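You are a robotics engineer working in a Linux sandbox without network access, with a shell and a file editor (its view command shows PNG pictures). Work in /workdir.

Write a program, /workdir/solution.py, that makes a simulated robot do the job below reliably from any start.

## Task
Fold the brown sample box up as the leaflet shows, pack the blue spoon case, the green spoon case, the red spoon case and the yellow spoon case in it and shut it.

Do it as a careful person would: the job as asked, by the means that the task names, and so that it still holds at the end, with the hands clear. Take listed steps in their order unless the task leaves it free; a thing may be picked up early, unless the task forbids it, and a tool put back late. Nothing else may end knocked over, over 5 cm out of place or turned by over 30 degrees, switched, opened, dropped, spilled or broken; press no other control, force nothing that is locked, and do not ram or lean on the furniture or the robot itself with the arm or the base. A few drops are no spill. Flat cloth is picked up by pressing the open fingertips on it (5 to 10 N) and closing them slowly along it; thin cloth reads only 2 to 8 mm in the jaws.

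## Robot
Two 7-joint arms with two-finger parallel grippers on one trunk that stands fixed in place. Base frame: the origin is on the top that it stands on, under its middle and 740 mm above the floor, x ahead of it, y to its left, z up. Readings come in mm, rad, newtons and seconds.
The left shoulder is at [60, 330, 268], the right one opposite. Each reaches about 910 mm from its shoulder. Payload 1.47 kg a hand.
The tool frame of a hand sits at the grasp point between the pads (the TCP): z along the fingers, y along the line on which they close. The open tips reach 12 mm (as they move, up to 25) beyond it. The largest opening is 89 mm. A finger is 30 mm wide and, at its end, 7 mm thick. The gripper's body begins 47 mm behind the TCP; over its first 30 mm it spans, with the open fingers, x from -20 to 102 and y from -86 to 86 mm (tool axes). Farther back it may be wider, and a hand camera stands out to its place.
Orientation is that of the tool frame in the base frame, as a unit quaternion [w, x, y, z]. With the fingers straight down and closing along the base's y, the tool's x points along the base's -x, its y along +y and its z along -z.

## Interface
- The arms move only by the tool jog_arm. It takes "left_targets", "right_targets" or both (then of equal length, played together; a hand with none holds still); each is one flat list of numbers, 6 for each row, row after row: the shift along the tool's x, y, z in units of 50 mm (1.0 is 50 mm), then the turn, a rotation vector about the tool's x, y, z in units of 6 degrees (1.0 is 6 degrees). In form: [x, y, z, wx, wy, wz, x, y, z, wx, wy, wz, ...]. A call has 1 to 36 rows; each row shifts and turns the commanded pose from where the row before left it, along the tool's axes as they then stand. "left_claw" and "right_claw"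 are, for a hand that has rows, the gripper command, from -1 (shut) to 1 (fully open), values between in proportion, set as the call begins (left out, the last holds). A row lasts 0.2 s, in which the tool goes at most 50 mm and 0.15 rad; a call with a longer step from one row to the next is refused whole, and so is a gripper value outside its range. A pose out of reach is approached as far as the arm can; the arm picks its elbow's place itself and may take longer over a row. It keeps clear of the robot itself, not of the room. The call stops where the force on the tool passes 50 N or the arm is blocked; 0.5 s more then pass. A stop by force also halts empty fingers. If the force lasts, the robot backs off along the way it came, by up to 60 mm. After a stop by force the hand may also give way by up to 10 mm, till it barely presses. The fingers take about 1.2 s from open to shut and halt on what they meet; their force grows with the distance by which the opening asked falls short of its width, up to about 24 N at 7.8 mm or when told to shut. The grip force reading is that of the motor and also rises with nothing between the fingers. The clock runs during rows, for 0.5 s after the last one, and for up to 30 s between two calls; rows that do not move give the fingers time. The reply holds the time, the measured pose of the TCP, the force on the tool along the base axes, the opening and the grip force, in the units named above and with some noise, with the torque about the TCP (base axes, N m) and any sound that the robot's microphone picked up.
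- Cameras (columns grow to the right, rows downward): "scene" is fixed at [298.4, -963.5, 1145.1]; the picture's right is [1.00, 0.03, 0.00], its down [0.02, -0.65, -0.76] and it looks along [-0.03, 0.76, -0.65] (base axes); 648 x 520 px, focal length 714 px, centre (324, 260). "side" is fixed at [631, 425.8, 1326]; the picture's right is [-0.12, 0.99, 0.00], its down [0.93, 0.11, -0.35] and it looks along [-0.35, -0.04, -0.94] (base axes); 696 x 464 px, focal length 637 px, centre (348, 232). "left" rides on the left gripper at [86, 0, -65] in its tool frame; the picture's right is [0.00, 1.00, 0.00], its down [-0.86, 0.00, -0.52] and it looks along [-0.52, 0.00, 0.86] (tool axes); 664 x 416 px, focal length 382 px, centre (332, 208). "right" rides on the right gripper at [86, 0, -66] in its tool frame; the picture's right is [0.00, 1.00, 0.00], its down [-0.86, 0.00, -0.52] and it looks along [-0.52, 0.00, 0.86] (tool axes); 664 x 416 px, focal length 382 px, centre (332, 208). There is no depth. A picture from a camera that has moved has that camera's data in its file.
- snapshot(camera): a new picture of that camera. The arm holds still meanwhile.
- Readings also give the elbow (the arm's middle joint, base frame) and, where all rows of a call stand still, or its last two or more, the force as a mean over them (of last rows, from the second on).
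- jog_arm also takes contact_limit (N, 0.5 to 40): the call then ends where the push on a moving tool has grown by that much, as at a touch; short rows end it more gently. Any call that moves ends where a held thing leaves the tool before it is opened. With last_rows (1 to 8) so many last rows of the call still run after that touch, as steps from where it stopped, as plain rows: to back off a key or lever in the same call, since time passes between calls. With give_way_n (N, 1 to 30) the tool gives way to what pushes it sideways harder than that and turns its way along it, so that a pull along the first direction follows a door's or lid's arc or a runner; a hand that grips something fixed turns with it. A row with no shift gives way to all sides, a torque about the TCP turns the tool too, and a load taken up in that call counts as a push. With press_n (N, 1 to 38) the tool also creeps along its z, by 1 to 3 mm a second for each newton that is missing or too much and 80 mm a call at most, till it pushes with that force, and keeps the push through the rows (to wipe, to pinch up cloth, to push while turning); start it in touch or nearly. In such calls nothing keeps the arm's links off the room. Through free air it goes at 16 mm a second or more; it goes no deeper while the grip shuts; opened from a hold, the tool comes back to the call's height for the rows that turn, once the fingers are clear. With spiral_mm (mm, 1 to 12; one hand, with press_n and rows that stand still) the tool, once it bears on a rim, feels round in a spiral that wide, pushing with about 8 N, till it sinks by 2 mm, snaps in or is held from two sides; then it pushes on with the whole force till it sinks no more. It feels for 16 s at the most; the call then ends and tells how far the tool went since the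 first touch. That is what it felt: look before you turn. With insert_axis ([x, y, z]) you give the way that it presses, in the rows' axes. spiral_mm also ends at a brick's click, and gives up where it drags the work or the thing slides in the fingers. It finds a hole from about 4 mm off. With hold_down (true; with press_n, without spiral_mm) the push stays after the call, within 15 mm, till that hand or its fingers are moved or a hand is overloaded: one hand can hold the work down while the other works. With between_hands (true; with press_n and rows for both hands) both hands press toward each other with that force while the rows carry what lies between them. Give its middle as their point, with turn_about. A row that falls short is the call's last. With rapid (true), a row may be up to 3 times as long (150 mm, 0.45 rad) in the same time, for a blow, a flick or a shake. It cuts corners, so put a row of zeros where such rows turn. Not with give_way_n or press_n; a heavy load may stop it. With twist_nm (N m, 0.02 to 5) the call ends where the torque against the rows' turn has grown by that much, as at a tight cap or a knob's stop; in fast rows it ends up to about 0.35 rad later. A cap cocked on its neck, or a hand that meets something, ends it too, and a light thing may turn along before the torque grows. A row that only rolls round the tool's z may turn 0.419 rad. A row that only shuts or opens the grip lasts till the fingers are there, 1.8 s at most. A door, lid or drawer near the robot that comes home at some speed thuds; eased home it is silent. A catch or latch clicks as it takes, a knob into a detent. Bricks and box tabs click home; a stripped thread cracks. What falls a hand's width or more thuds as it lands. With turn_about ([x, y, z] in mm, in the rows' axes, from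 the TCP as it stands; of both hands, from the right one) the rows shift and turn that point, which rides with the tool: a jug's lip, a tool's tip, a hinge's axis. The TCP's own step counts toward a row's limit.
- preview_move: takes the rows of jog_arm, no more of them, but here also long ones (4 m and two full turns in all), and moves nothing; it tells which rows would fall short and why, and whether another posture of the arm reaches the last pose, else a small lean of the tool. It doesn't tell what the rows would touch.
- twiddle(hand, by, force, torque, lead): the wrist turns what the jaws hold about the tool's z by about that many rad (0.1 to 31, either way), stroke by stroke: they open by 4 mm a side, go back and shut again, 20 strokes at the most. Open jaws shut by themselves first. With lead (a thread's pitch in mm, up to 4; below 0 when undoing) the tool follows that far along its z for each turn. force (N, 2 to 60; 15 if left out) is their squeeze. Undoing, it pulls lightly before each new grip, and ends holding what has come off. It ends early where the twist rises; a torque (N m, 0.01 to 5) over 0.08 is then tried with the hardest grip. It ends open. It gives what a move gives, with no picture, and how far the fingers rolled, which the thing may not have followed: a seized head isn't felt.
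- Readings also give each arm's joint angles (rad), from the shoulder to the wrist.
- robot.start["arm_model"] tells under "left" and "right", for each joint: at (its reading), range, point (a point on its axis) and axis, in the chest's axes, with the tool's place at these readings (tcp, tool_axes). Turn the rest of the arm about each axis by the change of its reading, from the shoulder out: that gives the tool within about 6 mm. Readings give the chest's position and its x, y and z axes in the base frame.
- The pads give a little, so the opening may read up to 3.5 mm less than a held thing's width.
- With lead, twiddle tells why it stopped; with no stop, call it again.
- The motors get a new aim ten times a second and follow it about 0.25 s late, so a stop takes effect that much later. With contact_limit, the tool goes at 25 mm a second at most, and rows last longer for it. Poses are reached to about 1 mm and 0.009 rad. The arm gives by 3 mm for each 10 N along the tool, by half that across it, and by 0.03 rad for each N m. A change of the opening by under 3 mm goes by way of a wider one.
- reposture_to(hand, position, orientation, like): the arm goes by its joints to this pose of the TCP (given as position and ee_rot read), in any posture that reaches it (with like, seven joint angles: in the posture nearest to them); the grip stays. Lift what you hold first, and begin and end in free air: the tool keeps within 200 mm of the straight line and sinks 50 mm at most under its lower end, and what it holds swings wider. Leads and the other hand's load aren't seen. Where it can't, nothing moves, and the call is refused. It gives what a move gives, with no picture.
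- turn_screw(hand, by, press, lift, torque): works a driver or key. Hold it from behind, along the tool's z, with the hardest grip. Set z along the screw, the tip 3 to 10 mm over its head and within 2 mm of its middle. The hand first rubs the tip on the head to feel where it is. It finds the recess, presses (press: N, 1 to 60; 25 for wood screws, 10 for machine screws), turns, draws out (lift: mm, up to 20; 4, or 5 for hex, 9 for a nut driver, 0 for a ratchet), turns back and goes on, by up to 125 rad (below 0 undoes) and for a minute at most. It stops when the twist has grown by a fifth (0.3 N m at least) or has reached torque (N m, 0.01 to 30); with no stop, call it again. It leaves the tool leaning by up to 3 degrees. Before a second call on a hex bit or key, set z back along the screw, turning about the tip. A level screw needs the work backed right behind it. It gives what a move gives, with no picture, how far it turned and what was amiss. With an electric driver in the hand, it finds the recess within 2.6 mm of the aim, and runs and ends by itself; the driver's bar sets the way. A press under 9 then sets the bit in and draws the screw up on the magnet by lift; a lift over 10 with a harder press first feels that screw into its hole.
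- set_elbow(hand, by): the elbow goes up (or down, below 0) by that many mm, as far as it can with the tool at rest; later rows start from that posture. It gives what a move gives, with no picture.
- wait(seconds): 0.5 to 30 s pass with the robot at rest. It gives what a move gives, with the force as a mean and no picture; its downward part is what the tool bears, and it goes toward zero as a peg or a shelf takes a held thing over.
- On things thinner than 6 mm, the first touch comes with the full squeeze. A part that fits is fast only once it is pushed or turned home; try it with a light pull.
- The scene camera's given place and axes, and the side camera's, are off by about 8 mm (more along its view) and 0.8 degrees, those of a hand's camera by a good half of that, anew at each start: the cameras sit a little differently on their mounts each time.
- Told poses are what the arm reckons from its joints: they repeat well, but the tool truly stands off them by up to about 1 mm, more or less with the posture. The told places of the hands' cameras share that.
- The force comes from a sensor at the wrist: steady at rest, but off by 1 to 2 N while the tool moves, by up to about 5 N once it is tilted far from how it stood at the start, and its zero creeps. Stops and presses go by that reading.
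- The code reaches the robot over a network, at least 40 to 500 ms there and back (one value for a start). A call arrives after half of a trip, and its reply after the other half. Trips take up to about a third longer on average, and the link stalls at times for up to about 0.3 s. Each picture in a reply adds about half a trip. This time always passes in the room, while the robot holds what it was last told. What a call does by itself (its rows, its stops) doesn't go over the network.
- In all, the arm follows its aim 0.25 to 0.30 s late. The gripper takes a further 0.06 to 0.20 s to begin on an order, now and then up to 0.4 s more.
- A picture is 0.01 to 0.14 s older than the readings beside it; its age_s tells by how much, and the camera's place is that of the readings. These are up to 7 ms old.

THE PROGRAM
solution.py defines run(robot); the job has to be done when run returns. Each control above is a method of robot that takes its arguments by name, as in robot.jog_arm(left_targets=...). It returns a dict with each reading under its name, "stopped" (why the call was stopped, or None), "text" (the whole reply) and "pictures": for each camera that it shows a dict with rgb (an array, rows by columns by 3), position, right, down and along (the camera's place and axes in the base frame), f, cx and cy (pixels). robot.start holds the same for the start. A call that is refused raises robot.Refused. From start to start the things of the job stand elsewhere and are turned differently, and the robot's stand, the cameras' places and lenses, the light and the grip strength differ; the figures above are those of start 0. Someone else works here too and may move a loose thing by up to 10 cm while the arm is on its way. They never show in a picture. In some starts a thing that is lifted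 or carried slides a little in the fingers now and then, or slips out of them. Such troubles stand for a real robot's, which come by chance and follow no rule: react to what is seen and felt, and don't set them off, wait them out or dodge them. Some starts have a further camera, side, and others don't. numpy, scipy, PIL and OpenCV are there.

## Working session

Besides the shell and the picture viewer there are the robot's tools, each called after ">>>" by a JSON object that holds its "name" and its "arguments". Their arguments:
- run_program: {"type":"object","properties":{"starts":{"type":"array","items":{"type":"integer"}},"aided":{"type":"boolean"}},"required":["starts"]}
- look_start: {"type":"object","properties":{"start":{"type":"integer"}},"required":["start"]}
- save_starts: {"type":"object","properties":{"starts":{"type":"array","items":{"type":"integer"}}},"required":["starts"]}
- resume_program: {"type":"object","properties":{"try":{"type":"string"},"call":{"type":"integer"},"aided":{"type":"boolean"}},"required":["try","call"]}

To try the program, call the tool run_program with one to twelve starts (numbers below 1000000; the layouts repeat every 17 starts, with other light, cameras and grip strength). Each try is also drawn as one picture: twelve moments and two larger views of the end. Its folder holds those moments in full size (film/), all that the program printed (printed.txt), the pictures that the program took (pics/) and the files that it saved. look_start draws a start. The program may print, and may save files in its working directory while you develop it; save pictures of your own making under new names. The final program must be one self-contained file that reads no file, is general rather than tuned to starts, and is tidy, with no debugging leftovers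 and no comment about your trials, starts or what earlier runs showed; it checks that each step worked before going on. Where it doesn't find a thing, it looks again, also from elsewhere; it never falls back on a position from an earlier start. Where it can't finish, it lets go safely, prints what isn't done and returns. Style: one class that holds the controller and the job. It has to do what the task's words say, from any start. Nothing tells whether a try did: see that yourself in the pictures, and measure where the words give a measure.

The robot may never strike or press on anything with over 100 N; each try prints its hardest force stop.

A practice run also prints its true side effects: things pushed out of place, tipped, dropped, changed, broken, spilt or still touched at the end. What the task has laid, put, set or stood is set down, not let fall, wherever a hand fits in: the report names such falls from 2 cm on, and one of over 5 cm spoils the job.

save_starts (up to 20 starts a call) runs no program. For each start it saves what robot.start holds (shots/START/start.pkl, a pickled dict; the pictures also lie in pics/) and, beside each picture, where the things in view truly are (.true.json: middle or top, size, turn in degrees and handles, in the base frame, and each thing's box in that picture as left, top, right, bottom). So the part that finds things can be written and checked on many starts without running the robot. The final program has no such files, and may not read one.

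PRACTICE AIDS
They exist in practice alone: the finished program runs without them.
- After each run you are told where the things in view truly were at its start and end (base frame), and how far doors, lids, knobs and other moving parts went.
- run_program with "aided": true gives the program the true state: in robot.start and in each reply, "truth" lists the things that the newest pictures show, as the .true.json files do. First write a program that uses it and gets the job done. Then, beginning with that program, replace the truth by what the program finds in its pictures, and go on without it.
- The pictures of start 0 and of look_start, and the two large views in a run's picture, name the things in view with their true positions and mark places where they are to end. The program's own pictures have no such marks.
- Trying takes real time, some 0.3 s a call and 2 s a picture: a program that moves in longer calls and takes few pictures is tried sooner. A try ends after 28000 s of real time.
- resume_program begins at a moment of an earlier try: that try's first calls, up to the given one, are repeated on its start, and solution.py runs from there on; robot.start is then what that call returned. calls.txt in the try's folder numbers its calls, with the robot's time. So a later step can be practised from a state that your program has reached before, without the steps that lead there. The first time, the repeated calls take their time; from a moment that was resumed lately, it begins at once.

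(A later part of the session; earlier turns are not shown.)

```bash
cd /workdir; ls; cat build.sh; wc -l src/*; cat src/a_head.py src/b_util.py src/b_init.py
```

```text
build.sh
dev
lg.sh
lw.sh
mk.py
montage.py
pic.py
pics
rt.sh
runs
shots
solution.py
src
src_066
src_071
src_072
start0
survey.pkl
sv
trc.sh
v
#!/bin/bash
cat src/a_head.py src/b_util.py src/b_init.py src/c_motion.py src/d_vision.py src/e_plan.py src/f_ops.py src/g_job.py ${@:-src/h_run.py} > solution.py
   86 src/a_head.py
   20 src/b_init.py
  201 src/b_util.py
  271 src/c_motion.py
  394 src/d_vision.py
  268 src/e_plan.py
  353 src/f_ops.py
  168 src/g_job.py
    4 src/h_run.py
 1765 total
"""Fold the sample box, pack the four spoon cases and shut the lid.

Lengths are in mm and angles in degrees.  A pose is (TCP, tool axes).  The box frame has its origin
under the middle of the box's floor, u toward the front wall, v to the left of u and z up; a place
is (x, y, angle) of that frame on the table.
"""
import itertools
import re
from collections import Counter
from contextlib import suppress
from types import SimpleNamespace

import cv2
import numpy as np
from scipy import ndimage, sparse
from scipy.optimize import least_squares
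from scipy.sparse.csgraph import connected_components, dijkstra
from scipy.spatial import ConvexHull, cKDTree
from scipy.spatial.transform import Rotation

HANDS = ('left', 'right')
OTHER = {'left': 'right', 'right': 'left'}
U, V, UP = np.eye(3)

# The arm: each link's end in that link's axes, and the joints that turn the other way on the left.
UPPER_ARM, FOREARM, WRIST = np.array([[52.5, 0, 293], [-77.5, 0, 342.5], [-76, 0, 247]])
MIRROR = {'left': np.array([-1, 1, -1, 1, -1, 1, -1]), 'right': np.ones(7)}
FOOT_RADIUS, SHOULDER_RADIUS, ELBOW_ROOM = 64.0, 140.0, 200.0
# The hand as balls in the tool frame: x, y, z, radius, and the share of the opening added to y.
HAND = np.array([[0, s * y, z, r, s * k] for y, z, r, k in
                 ((3, 11, 13, .5), (5, -10, 16, .5), (22, -40, 23, .42), (13, -78, 38, 0), (13, -112, 38, 0))
                 for s in (1, -1)]
                + [[-40, 0, -102, 25, 0], [52, 0, -108, 20, 0], [92, 0, -82, 27, 0],
                   [0, 0, -158, 43, 0], [0, 0, -203, 45, 0], [0, 0, -247, 48, 0]], float)
LINK_BALLS, WRIST_BALLS = 6, 14
RADII = np.r_[HAND[:, 3], 58, 58, 58, 60, 66, 62]
CAMERA_PLACE = np.array([86.0, 0.0, -65.0])
CAMERA_AXES = np.array([[0, -.855, -.519], [1, 0, 0], [0, -.519, .855]])
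STEREO_STEPS = CAMERA_AXES.T[:2] * [[45], [-45]]
FULL_GAP = 88.8
HOVER, LOOKOUT = 125.0, 270.0
STRIDES = (30, 15, 7)

# The map of the room: its lowest corner, its number of cells and their size.
MAP_CORNER, MAP_SHAPE, CELL = np.array([-400.0, -1000.0, 0.0]), (130, 200, 45), 10.0
AREA = np.array([(x, y, 0) for x in range(0, 601, 50) for y in range(-650, 651, 50)], float)

# The blank: panel -> (the panel it hangs on, a point of its crease, the way out from there, outline).
CARD = 3.0
PANELS = {
    'floor': (None, (0, 0), U, [(-66.5, -91.5), (66.5, -91.5), (66.5, 91.5), (-66.5, 91.5)]),
    'front wall': ('floor', (66.5, 0), U, [(66.5, -91.5), (113.5, -91.5), (113.5, 91.5), (66.5, 91.5)]),
    'wall top': ('front wall', (113.5, 0), U, [(113.5, -89), (119.5, -89), (119.5, 89), (113.5, 89)]),
    'inner wall': ('wall top', (119.5, 0), U, [(119.5, -89), (165.5, -87), (165.5, 87), (119.5, 89)]),
    'back wall': ('floor', (-66.5, 0), -U, [(-66.5, -91.5), (-113.5, -91.5), (-113.5, 91.5), (-66.5, 91.5)]),
    'lid': ('back wall', (-113.5, 0), -U, [(-113.5, -87), (-236, -87), (-236, 87), (-113.5, 87)]),
    'flap': ('lid', (-236, 0), -U, [(-236, -82), (-274, -70), (-274, 70), (-236, 82)]),
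}
SIDES = {'left': -1, 'right': 1}
for side_name, sign in SIDES.items():
    for part, (parent, crease, out, corners) in {
        'side': ('floor', (0, 91.5), V, [(-63.5, 91.5), (63.5, 91.5), (63.5, 138.5), (-63.5, 138.5)]),
        'front ear': (side_name + ' side', (63.5, 115), U,
                      [(63.5, 93.5), (123.5, 93.5), (123.5, 127), (103.5, 137), (63.5, 137)]),
        'back ear': (side_name + ' side', (-63.5, 115), -U,
                     [(-63.5, 93.5), (-117.5, 93.5), (-117.5, 127), (-97.5, 137), (-63.5, 137)]),
        'wing': ('lid', (-185, 87), V, [(-119, 87), (-125, 101), (-139, 114.5), (-160, 126), (-214, 126), (-229, 87)]),
        'tab': ('inner wall', (165.5, 51), U, [(165.5, 33), (168.5, 33), (168.5, 69), (165.5, 69)]),
    }.items():
        PANELS[side_name + ' ' + part] = (parent, np.multiply(crease, (1, sign)), out * (1, sign, 1),
                                          np.multiply(corners, (1, sign)))
LID_PIVOT, BACK_HEIGHT, LID_LENGTH = np.array([-66.5, 0, CARD / 2]), 47.0, 122.5
PINCH = np.array([63.5, 0, 26])
SETTING = 36  # rows for which a fold is held so that it springs back less
CREASED = ['left side', 'right side', 'flap', 'left wing', 'right wing']
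ROLLED = dict.fromkeys(['front wall', 'wall top', 'inner wall', 'left side', 'right side',
                        'left front ear', 'right front ear'], 90.0)
SHUT = dict.fromkeys(['back wall', 'lid', 'flap', 'left wing', 'right wing', 'left back ear', 'right back ear'], 90.0)

# The cases: their size, the corners of their dark outline, the range of hue and the saturation of each, and their
# places in the box.
CASE_LENGTH, CASE_WIDTH = 62.0, 36.0
CASE_CORNERS = np.array(list(itertools.product((-29, 29), (-16, 16), (5, 20))), float)
HUES = {'blue': (195, 245, .6), 'green': (95, 175, .42), 'red': (-20, 14, .6), 'yellow': (38, 65, .65)}
SLOTS = np.array([(u, v, 0) for u in (-28, 23) for v in (-42, 42)], float)
GRASP_PLAY, GRASP_HEIGHT, DRAG_GAP = 16.0, 8.0, 70.0


class Trouble(Exception):
    """A move or a step did not go as it should."""


class NoWay(Trouble):
    """An arm cannot get to where it is wanted."""


class NoPlace(Trouble):
    """The box cannot be brought to where a step can be done."""


def sin(angle):
    return np.sin(np.radians(angle))


def cos(angle):
    return np.cos(np.radians(angle))


def wrap(angle, period=360.0):
    return (angle + period / 2) % period - period / 2


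def norm(vector):
    return np.linalg.norm(vector, axis=-1)


def unit(vector):
    return vector / np.maximum(norm(vector), 1e-9)[..., None]


def dot(a, b):
    return (a * b).sum(-1)


def bearing(vector):
    return np.degrees(np.arctan2(vector[..., 1], vector[..., 0]))


def heading(angle):
    return np.stack([cos(angle), sin(angle), np.zeros_like(angle, float)], -1)


def yaw(angle):
    first = heading(angle)
    return np.stack([first, np.cross(UP, first), first * 0 + UP], -1)


def grid(*values):
    return np.stack(np.meshgrid(*values, indexing='ij'), -1).astype(float)


def batched(function, items, size=2500):
    """A function's values for a long stack of items, worked out in parts to spare memory."""
    return np.concatenate([function(part) for part in np.array_split(items, len(items) // size + 1)])


def axes(fingers, camera):
    """Tool axes from the way the fingers point and the side that the camera is on."""
    z = unit(fingers)
    x = unit(camera - z * dot(camera, z))
    return np.column_stack([x, np.cross(z, x), z])


def leaning(toward, angle):
    """The way the fingers point when the hand's body leans toward a level direction."""
    return -toward * sin(angle) - UP * cos(angle)


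def tip_pose(point, fingers, camera, gap=0.0):
    """The pose that puts the middle between the fingertips at a point."""
    turn = axes(fingers, camera)
    reach = np.sqrt(55.0 ** 2 - (gap / 2 - 9.6) ** 2) - 29.85
    return np.asarray(point, float) - turn[:, 2] * reach, turn


def moved(pose, by):
    return pose[0] + by, pose[1]


def level(pose, height):
    return moved(pose, UP * (height - pose[0][2]))


def above(pose, height):
    return level(pose, max(height, pose[0][2]))


def stack(poses):
    return np.array([pose[0] for pose in poses]), np.array([pose[1] for pose in poses])


def subdivided(poses, step):
    """A way through poses in steps that a row can take."""
    way = poses[:1]
    for (point, turn), (goal, goal_turn) in zip(poses, poses[1:]):
        twist = Rotation.from_matrix(turn.T @ goal_turn).as_rotvec()
        count = max(1, int(np.ceil(max(norm(goal - point) / step, norm(twist) / .12) - 1e-6)))
        way += [(point + (goal - point) * share, turn @ Rotation.from_rotvec(twist * share).as_matrix())
                for share in np.arange(1, count + 1) / count]
    return way


def rows(way):
    """The flat list of rows that leads from each of these poses to the next."""
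    points, turns = stack(way)
    back = turns[:-1].transpose(0, 2, 1)
    shifts = (back @ np.diff(points, axis=0)[..., None])[..., 0]
    twists = Rotation.from_matrix(back @ turns[1:]).as_rotvec(degrees=True)
    return np.c_[shifts / 50, twists / 6].round(7).ravel().tolist()


def spread(place, points):
    """Points of the box frame in the base frame, for one place or for a stack of them."""
    place = np.asarray(place, float)
    return points @ np.swapaxes(yaw(place[..., 2]), -1, -2) + (place * (1, 1, 0))[..., None, :]


def placed(place, pose):
    """A pose of the box frame in the base frame."""
    return spread(place, pose[0][None])[0], yaw(place[2]) @ pose[1]


def rim(corners, spacing):
    """Points along the edges of a polygon."""
    return np.concatenate([np.linspace(a, b, int(norm(b - a) / spacing) + 1, endpoint=False)
                           for a, b in zip(corners, np.roll(corners, -1, 0))])


def panels(folds):
    """The corners of each panel, its outer face first, at these angles of the creases."""
    frames, shape = {None: (np.eye(3), np.zeros(3))}, {}
    for name, (parent, crease, out, corners) in PANELS.items():
        turn, shift = frames[parent]
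        angle, pivot = folds.get(name, 0.0), np.array([*crease, CARD / 2])
        if angle:
            bend = Rotation.from_rotvec(np.cross(out, UP) * angle, degrees=True).as_matrix()
            turn, shift = turn @ bend, shift + turn @ (pivot - bend @ pivot)
        frames[name] = turn, shift
        shape[name] = np.array([(u, v, z) for z in (0, CARD) for u, v in corners]) @ turn.T + shift
    return shape


def edges(folds, names=PANELS, spacing=20.0):
    """Points along the edges of these panels."""
    shape = panels(folds)
    return np.concatenate([rim(shape[name][:len(shape[name]) // 2], spacing) for name in names])


def family(name):
    """A panel and all that hang on it."""
    return [name] * (name in PANELS) + [kin for child in PANELS if PANELS[child][0] == name for kin in family(child)]


def outcomes(name):
    """The angles at which the creases may stand after a try at a step, the intended ones first."""
    if name in CREASED:
        return [{**dict.fromkeys(family(name), -33.0 * (angle > 40)), name: angle}
                for angle in (72 if name == 'flap' else 90 if 'wing' in name else 80, 0, 12, 30, 50)]
    if 'ear' in name:
        return [{name: angle} for angle in (80 if 'front' in name else 90, -33, 0, 30)]
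    if name == 'front wall':
        return [ROLLED] + [dict(zip(ROLLED, (*angles, 77, 77, 80, 80)))
                           for angles in ((0, 0, 0), (3, 3, 8), (3, 20, 20), (25, 20, 0), (25, 40, 20), (45, 60, 40))]
    raised = [{'back wall': back, 'lid': lid} for back in (40, 0, 12, 26, 55, 70) for lid in (0, 15, 30, 45, 60)]
    shut = [{**SHUT, 'lid': angle} for angle in (90, 80, 70, 55)]
    return {'back wall': raised, 'lid': shut + raised}.get(name, [{}])


def stance(work, hold=(), gaps=(0, 0), hands=HANDS, **details):
    """A way to do a step: key poses of the working and the holding hand, their openings, and who may work."""
    return SimpleNamespace(work=work, hold=hold, gaps=gaps, hands=hands, **details)


def holding(point, away, camera):
    """The pose of shut fingertips on flat card, with the hand leaning away from the work."""
    return tip_pose(point + CARD * UP, leaning(away, 15), camera)


def upright(origin, out, camera):
    """A function that gives the pose of shut, upright fingertips by distance out from a point and height."""
    return lambda distance, height: tip_pose(origin + out * distance + UP * height, -UP, camera)


def lid_end(back, lid):
    """Where the lid's far crease is at these angles of the back wall and the lid."""
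    return LID_PIVOT + BACK_HEIGHT * rising(back) + LID_LENGTH * rising(back + lid)


def rising(angle):
    """The direction of a panel behind the floor that has risen by an angle."""
    return UP * sin(angle) - U * cos(angle)


def pushing(point, lean, camera, under=0.0, gap=0.0):
    """The pose in which the front finger, leaning back, has a point on its face this far from its tip."""
    fingers, face = leaning(-U, lean), rising(180 - lean)
    return tip_pose(point + fingers * under - face * (gap / 2 + min(12, 6.5 + under / 4)), fingers, camera, gap)


class Job:
    """The controller of both arms, and the job that it does with them."""

    def __init__(self, robot):
        start = robot.start
        self.robot, self.last = robot, start
        self.shoulder = {hand: np.add(start['chest position'], start['arm_model'][hand]['point'][1]) for hand in HANDS}
        self.aim = {hand: self.pose(hand) for hand in HANDS}
        self.zero = {hand: np.zeros(3) for hand in HANDS}
        self.load = {hand: 0.0 for hand in HANDS}
        self.mounts = np.zeros((2, 6))
        self.tints = {hand: np.ones(3, np.float32) for hand in HANDS}
        self.place, self.folds, self.cases, self.packed, self.vacant = None, {}, {}, [], []
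        self.done, self.tries, self.barred, self.calibrated, self.clicks = set(), Counter(), [], False, 0
        self.table, self.daring = np.zeros((0, 3)), 0
        self.inside = np.array([picture['position'] for picture in start['pictures'].values()], float)
        arms = [self.discs(self.balls_now(hand)[0], RADII + 45) for hand in HANDS]
        self.chart(np.zeros((0, 3)), np.concatenate([*arms, self.discs(list(self.shoulder.values()), ELBOW_ROOM)]))
```

```bash
cd /workdir; cat src/f_ops.py
```

```text
    def move_box(self, steps):
        """Slide the box by one leg of its way to a place that suits the next steps."""
        failed = []
        self.grip(dict.fromkeys(HANDS, 0))
        while True:
            plan = self.plan_move(steps, failed)
            later = [placed(place, above(plan.pose, z)) for place in plan.leg[::-2] for z in (0, HOVER)]
            with suppress(NoWay):
                self.travel({plan.hand: placed(self.place, above(plan.pose, HOVER))}, later)
                break
            failed.append(plan.layer)
        self.confirm([plan.hand])
        (self.slide if self.done else self.drag)(plan.hand, plan.pose, plan.leg)
        self.let_go()
        self.locate([plan.hand])

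    def slide(self, hand, pose, leg):
        """Pinch a wall and lead the box through these places, as far as the elbow keeps its posture."""
        self.pinch(hand, pose, 6 if 'front wall' in self.done else 1.5)
        pose = moved(pose, UP)
        for first in range(1, len(leg), 3):
            self.jog({hand: [placed(place, pose) for place in leg[first:first + 3]]}, step=14)
            self.place = leg[first:first + 3][-1]
            if norm(self.force(hand)[:2]) > 12:
                raise Trouble('the box is stuck')
            if self.gap(hand) < 1:
                raise Trouble('the box has slipped out of the fingers')
            if norm(self.posture(hand, *stack([self.aim[hand]]))[0][3][0] - self.last[hand + '_elbow']) > 130:
                break

    def drag(self, hand, pose, leg):
        """Press the open fingers on the flat blank and draw it a stretch along these places; it lags behind them."""
        self.grip({hand: DRAG_GAP})
        self.press(hand, pose, 11)
        for self.place in [*leg[1:8], leg[:8][-1]]:
            with suppress(Trouble):  # fingers that catch end only this step
                self.go(hand, [level(pose, self.aim[hand][0][2])], step=14, limit=22)
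            self.bear(hand, 11)

    # ------------------------------------------------------------------ touching the box

    def begin(self, way, hand):
        """Bring both hands over their first poses and make sure of the box's place."""
        self.grip(dict.fromkeys(HANDS, 0))
        self.travel({name: placed(self.place, above(poses[0], HOVER))
                     for name, poses in ((hand, way.work), (OTHER[hand], way.hold))})
        self.confirm(HANDS)

    def descend(self, hand, *poses):
        """Come straight down to a pose and go on through any further ones; a touch on the way stops the hand."""
        self.go(hand, [above(poses[0], self.aim[hand][0][2]), above(poses[0], min(HOVER, self.aim[hand][0][2]))])
        self.tare(hand)
        self.go(hand, poses, step=5, limit=7)

    def bear(self, hand, newtons):
        """Bring the downward push of a hand to about this force."""
        for _ in range(9):
            missing = newtons - self.force(hand)[2]
            if -8 < missing < 3:
                return
            self.nudge(hand, -UP * np.clip(missing / 4, -3, 4), step=1)
        raise Trouble('the %s hand finds nothing to press on' % hand)

    def press(self, hand, pose, newtons):
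        self.descend(hand, moved(pose, 7 * UP))
        self.go(hand, [moved(pose, UP)], step=1)
        self.bear(hand, newtons)

    def pinch(self, hand, pose, thickness):
        """Take hold of standing card that is at least this thick."""
        self.grip({hand: 24})
        self.descend(hand, moved(pose, -32 * pose[1][:, 2]), pose)
        self.grip({hand: 0})
        if not thickness < self.gap(hand) < thickness + 8:
            raise Trouble('the %s hand has not got the card' % hand)

    def let_go(self, hands=HANDS):
        """Open a pinch, ease off a press and rise."""
        low = [hand for hand in hands if self.aim[hand][0][2] < HOVER - 1]
        self.grip({hand: 24 for hand in hands if 1 < self.gap(hand) < 18})
        if low:
            self.jog({hand: [moved(self.aim[hand], -10 * self.aim[hand][1][:, 2])] for hand in low}, step=5)
            self.rise(low)

    def catch_edge(self, hand, at, out, length, angle, newtons):
        """Set the fingertips on the table beside a low panel and push them against its edge."""
        self.descend(hand, at(length + 12, 4))
        self.go(hand, [at(length + 12, -.6)], step=.8)
        for _ in range(3):
            if self.force(hand)[2] < 1:
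                self.nudge(hand, -.6 * UP)
        self.nudge(hand, -(6.5 + length * (1 - cos(angle))) * out, step=1)
        for _ in range(7):
            missing = newtons - self.force(hand) @ out
            if missing > 1.5:
                self.nudge(hand, -out * min(3, missing / 3), step=.5)

    def prise(self, hand, at, out, length, resting):
        """Catch the edge of a low panel by friction and bend it so far that it stays off the table."""
        for newtons in (12, 14, 10):
            self.catch_edge(hand, at, out, length, resting, newtons)
            angles = [resting] + [angle for angle in (9, 20, 34, 50) if angle > resting + 4]
            for angle, goal in zip(angles, angles[1:]):
                start, edge = self.aim[hand], [out * cos(a) + UP * sin(a) for a in np.linspace(angle, goal, 6)]
                push = self.force(hand) @ edge[0]
                if push < 1.5:
                    break
                inward = np.clip((newtons - push) / 4, -1.5, 1.5) * edge[0]
                self.jog({hand: [moved(start, yaw(self.place[2]) @ (length * (edge[k] - edge[0]) - inward * k / 5))
                                 for k in range(1, 6)]})
            self.nudge(hand, 10 * (out + UP))
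            self.go(hand, [at(length + 14, 45)])
            if push >= 1.5:
                return
            resting = angle / 5
        raise Trouble('the edge slips off the fingers')

    def settle(self, name, least):
        """Rise, see how a crease stands, and note its step as done if it is bent far enough."""
        self.let_go()
        if name in ('back wall', 'lid'):
            self.overlook()
        self.look(HANDS, outcomes(name))
        if self.folds[name] < least:
            raise Trouble('the %s stands at only %.0f degrees' % (name, self.folds[name]))
        self.done.add(name)

    # ------------------------------------------------------------------ the steps

    def crease(self, name, way, hand):
        """Lift a side, a wing or the flap and fold it right over, so that it springs back to upright."""
        at, length = way.at, way.length
        self.begin(way, hand)
        self.press(OTHER[hand], way.hold[0], 27)
        self.confirm([hand], slack=3)
        if self.folds.get(name, 0) < 25:
            self.prise(hand, at, way.out, length, max(0, self.folds.get(name, 0)))
        self.go(hand, [at(length + 14, 45), at(length + 14, 3)], step=15)
        radius, last = (33, 171) if 'side' in name else (28, 168 if 'wing' in name else 152)
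        edge = length - 2.5 * ('wing' in name)
        path = [at(edge * cos(a) + 8, max(3, edge * sin(a) - 14.5)) for a in range(20, 81, 10)]
        path += [at(radius * cos(a) + 1.5 * sin(a) + 6.5 * min(1, (180 - a) / 30), 1.5 + radius * sin(a) - 1.5 * cos(a))
                 for a in np.linspace(90, last, 10)]
        self.go(hand, path, step=6, rest=SETTING // 3 if 'wing' in name else 1)
        self.nudge(hand, 60 * UP, step=15)
        self.settle(name, 58 if name == 'flap' else 65)

    def tuck_ear(self, name, way, hand):
        """Sweep an ear round into the box, so that it springs back to square."""
        self.begin(way, hand)
        self.press(OTHER[hand], way.hold[0], 20)
        self.confirm([hand], slack=3)
        self.descend(hand, way.path[0])
        self.go(hand, way.path[1:], rest=SETTING if 'back' in name else 1)
        self.go(hand, way.path[-2:-10:-2])
        self.settle(name, 55)

    def roll_front(self, name, way, hand):
        """Stand the front wall up, roll its top over the ears, pinch the inner wall home and press its tabs in."""
        at, clicks = way.at, self.clicks
        self.begin(way, hand)
        self.press(OTHER[hand], way.hold[0], 25)
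        self.confirm([hand], slack=3)
        if self.folds.get(name, 0) < 15:
            self.lift_front(hand, way)
        over = [at(90.5 + 33 * cos(a), 48.5 + 33 * sin(a)) for a in range(100, 161, 15)]
        if self.folds[name] < 70:
            self.go(hand, [at(167, 110), at(167, 58)], gap=40)
            self.go(hand, [at(127, 68), at(97, 78), *over], step=6)
        else:
            self.go(hand, [above(over[-1], HOVER), over[-1]], gap=40, step=20)
        for _ in range(3):
            for gap, u, height in ((40, 55, 50), (40, 52, 38), (40, 51, 28), (34, 52, 20), (29, 54, 14), (29, 55, 6)):
                self.bear(OTHER[hand], 25)
                self.steer(hand, at(u, height), gap=gap, step=3)
                if self.force(hand)[2] > 30:
                    raise Trouble('the inner wall jams')
            # The inner wall's edge has to ride over the floor, so the shutting fingers draw it up a little.
            for u, height in ((61, 5), (64, 8), (66, 11), (67, 15), (67, 20), (66, 26)):
                if self.gap(hand) > 12:
                    self.go(hand, [at(u, height)], gap=0, step=2, rest=3)
            thickness = self.gap(hand)
            self.grip({hand: 24 if thickness < 12 else 40})
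            if thickness < 12:
                break
        if not 6 < thickness < 12:
            raise Trouble('the front wall is %.0f mm thick' % thickness)
        self.folds.update(ROLLED)
        self.let_go([hand])
        self.grip({hand: 0})
        self.confirm([hand], slack=6)
        self.press(hand, at(63.5, 52), 30)
        self.settle(name, 80)
        if self.clicks == clicks and self.tries[name] < 2:
            self.done.remove(name)
            raise Trouble('the tabs did not click home')

    def lift_front(self, hand, way):
        """Prise the inner wall's edge up, take it and bend the front wall once, so that it stays off the table."""
        at, raised = way.at, sum(self.folds.get(name, 0) for name in ('front wall', 'wall top', 'inner wall'))
        if raised < 30:
            self.prise(hand, way.edge, U, 52, max(0, raised))
        self.go(hand, [at(149, 40)], gap=60, rest=4)
        self.descend(hand, at(149, 1.5))
        # The outer finger rises with the edge, which would stick on it if it went level.
        self.go(hand, [at(85 + 52 * cos(a), max(2, 52 * sin(a) - 18)) for a in (20, 30, 40, 50)], step=4)
        self.go(hand, [at(114, 22)], gap=0, rest=5)
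        if not 1.5 < self.gap(hand) < 9:
            raise Trouble('the inner wall did not stand up between the fingers')
        self.go(hand, [at(67 + 47 * cos(a), 21 + 47 * sin(a)) for a in range(10, 91, 10)], step=5)
        self.go(hand, [at(72, 74)], gap=40, rest=3)
        self.go(hand, [at(85, 110)])
        self.folds.update({'front wall': 25.0, 'wall top': 20.0, 'inner wall': 0.0})

    def pack(self, colour, way, hand):
        """Set a case down in its place in the box."""
        self.carry(colour, way.grasp, way.work[0], (6, 10, 0) if way.slot[0] < 0 else (0, 3.5, -3.5))
        self.cases[colour] = spread(self.place, way.slot[None])[0] + UP * (self.place[2] + 90)
        self.spot_cases([self.snap(hand)], [colour])
        if not self.note_packed(colour):
            raise Trouble('the %s case lies outside the box' % colour)
        self.vacant.append(way.grasp.case)

    def draw_out(self, colour):
        """Take a case that stands too near an arm's foot by its ends, and set it down where a packed one stood."""
        for spot, grasp, turn in itertools.product(self.vacant, self.grasps(colour, CASE_LENGTH), (90, -90)):
            goal = placed(spot + UP * turn, grasp.held)
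            if self.can_grasp(grasp.hand, goal, CASE_LENGTH):
                self.carry(colour, grasp, goal)
                self.cases[colour] = spot
                return
        raise Trouble('the %s case cannot be reached' % colour)

    def carry(self, colour, grasp, goal, asides=()):
        """Take a case and set it down; if that fails, put it back.

        With offsets along u at which it may come down, the goal is a pose of the box frame.
        """
        def target():
            return placed(self.place, goal) if asides else goal

        hand, taken = grasp.hand, self.take(colour, grasp)
        self.load[hand] = 12.0
        try:
            self.rise([hand])
            self.travel({hand: above(target(), HOVER)}, [target()])
            if asides:
                self.confirm([hand])
            self.set_down(colour, hand, target(), asides or (0,))
        except Trouble:
            if self.gap(hand) > 10:
                self.rise([hand])
                self.travel({hand: above(taken, HOVER)})
                self.set_down(colour, hand, taken, (0, 4, -4))
            raise
        finally:
            self.load[hand] = 0.0
        self.rise([hand])

    def take(self, colour, grasp):
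        """Look at a case from close by and shut the fingers on it; gives the pose in which it was taken."""
        hand = grasp.hand
        self.grip(dict.fromkeys(HANDS, 0))
        self.travel({hand: self.approach(grasp.pose)}, [grasp.pose])
        self.grip({hand: grasp.width + GRASP_PLAY})
        if not self.spot_cases([self.snap(hand)], [colour]) and self.tries[colour] % 2 == 0:
            del self.cases[colour]
            raise Trouble('the %s case is not where it was' % colour)
        shift = self.cases[colour] - grasp.case
        shift[2] = wrap(shift[2], 180)
        if abs(shift).max() > 12:
            raise Trouble('the %s case has moved' % colour)
        pose = placed(grasp.case * (1, 1, 0) + shift, moved(grasp.pose, grasp.case * (-1, -1, 0)))
        del self.cases[colour]
        self.jog({hand: [self.approach(pose), moved(pose, -30 * pose[1][:, 2])]}, step=20)
        self.jog({hand: [pose]}, step=5, limit=7)
        self.grip({hand: 0})
        if not 14 < self.gap(hand) < grasp.width + 5:
            self.grip({hand: grasp.width + GRASP_PLAY})
            raise Trouble('the %s case is not in the fingers' % colour)
        return pose

    def note_packed(self, colour):
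        """Note a case as packed if it lies within the box's walls."""
        spot = (self.cases[colour] - self.place) * (1, 1, 0) @ yaw(self.place[2])
        if 'front wall' in self.done and -58 < spot[0] < 50 and abs(spot[1]) < 80:
            self.packed.append(spot)
            self.done.add(colour)
        return colour in self.done

    def set_down(self, colour, hand, pose, asides):
        """Lower the held case, at the first offset where it gets down, shift it to its place and let go of it."""
        for aside in asides:
            start = moved(pose, aside * heading(self.place[2]))
            self.jog({hand: [above(self.aim[hand], HOVER), above(start, HOVER)]})
            with suppress(Trouble):  # the touch ends the move
                if self.gap(hand) > 10:
                    self.jog({hand: [moved(start, -UP)]}, step=5, limit=6)
            if self.gap(hand) <= 10:
                raise Trouble('the case has slipped out')
            height = self.pose(hand)[0][2]
            if height < pose[0][2] + (13 if self.tries[colour] < 2 else 22):  # at last it may lie on another case
                if aside:
                    self.jog({hand: [level(start, height + 1.5), level(pose, height + 1.5), level(pose, height)]}, step=2)
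                return self.grip({hand: self.gap(hand) + 8})
        raise Trouble('something is in the way of the case')

    def raise_back(self, name, way, hand):
        """Lift the lid by its flap, then push it up till the back wall stands, which creases both."""
        self.begin(way, hand)
        self.pinch(OTHER[hand], way.hold[0], 6)
        self.confirm([hand], slack=3)
        self.descend(hand, way.ears[0])
        self.go(hand, way.ears[1:], step=10)  # ears that stick out would block the wall
        self.rise([hand])
        if self.lid_height() < 25:
            self.done.remove('flap')  # it has to be creased anew if it cannot be taken
            self.pinch(hand, way.pinch[0], 1.5)
            self.done.add('flap')
            self.go(hand, way.pinch[1:] + way.pinch[-2:3:-1], step=10)
            self.grip({hand: 30})
            self.jog({hand: [moved(self.aim[hand], -56 * self.aim[hand][1][:, 2])]})
            self.folds.update({'back wall': 7.0, 'lid': 8.0})
        self.go(hand, [above(way.work[2], 135)], gap=0)
        self.descend(hand, way.work[2])
        self.go(hand, way.push, step=10)
        self.go(hand, [moved(pose, -3 * U) for pose in way.push[-4:4:-2]])
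        self.nudge(hand, -40 * U)
        self.settle(name, 18)

    def shut_lid(self, name, way, hand):
        """Push the lid over against a hand that stops the box, tuck the flap in with that hand and press the lid home."""
        other, press, stop = OTHER[hand], way.press, way.stop
        self.begin(way, hand)
        self.grip({hand: 84, other: 80})
        self.descend(other, way.hold[0])
        self.go(other, [stop(69, 33.5)], step=5)
        self.descend(hand, way.work[0])
        self.go(hand, way.push, step=10)
        self.go(hand, [press(55, -15), press(62, -5), press(68)], step=5)
        self.go(other, [stop(92, 35), stop(92, 98), stop(76, 93)], step=10)
        self.go(other, [stop(67, 80), stop(59, 73), stop(53, 68)], step=3)
        self.go(hand, [press(76)], step=1.5, limit=12)
        self.go(other, [stop(80, 72), stop(90, 85)], step=8)
        for angle in (80, 84, 87, 90, 92):
            self.go(hand, [press(angle)], step=1.5)
            if self.force(hand)[2] > 12:
                raise Trouble('the lid jams at %d degrees' % angle)
        self.last = self.robot.wait(seconds=5)
        self.nudge(hand, 12 * UP - 2 * U, step=2)
        self.nudge(hand, 40 * UP - 20 * U, step=6)
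        self.settle(name, 84)
```

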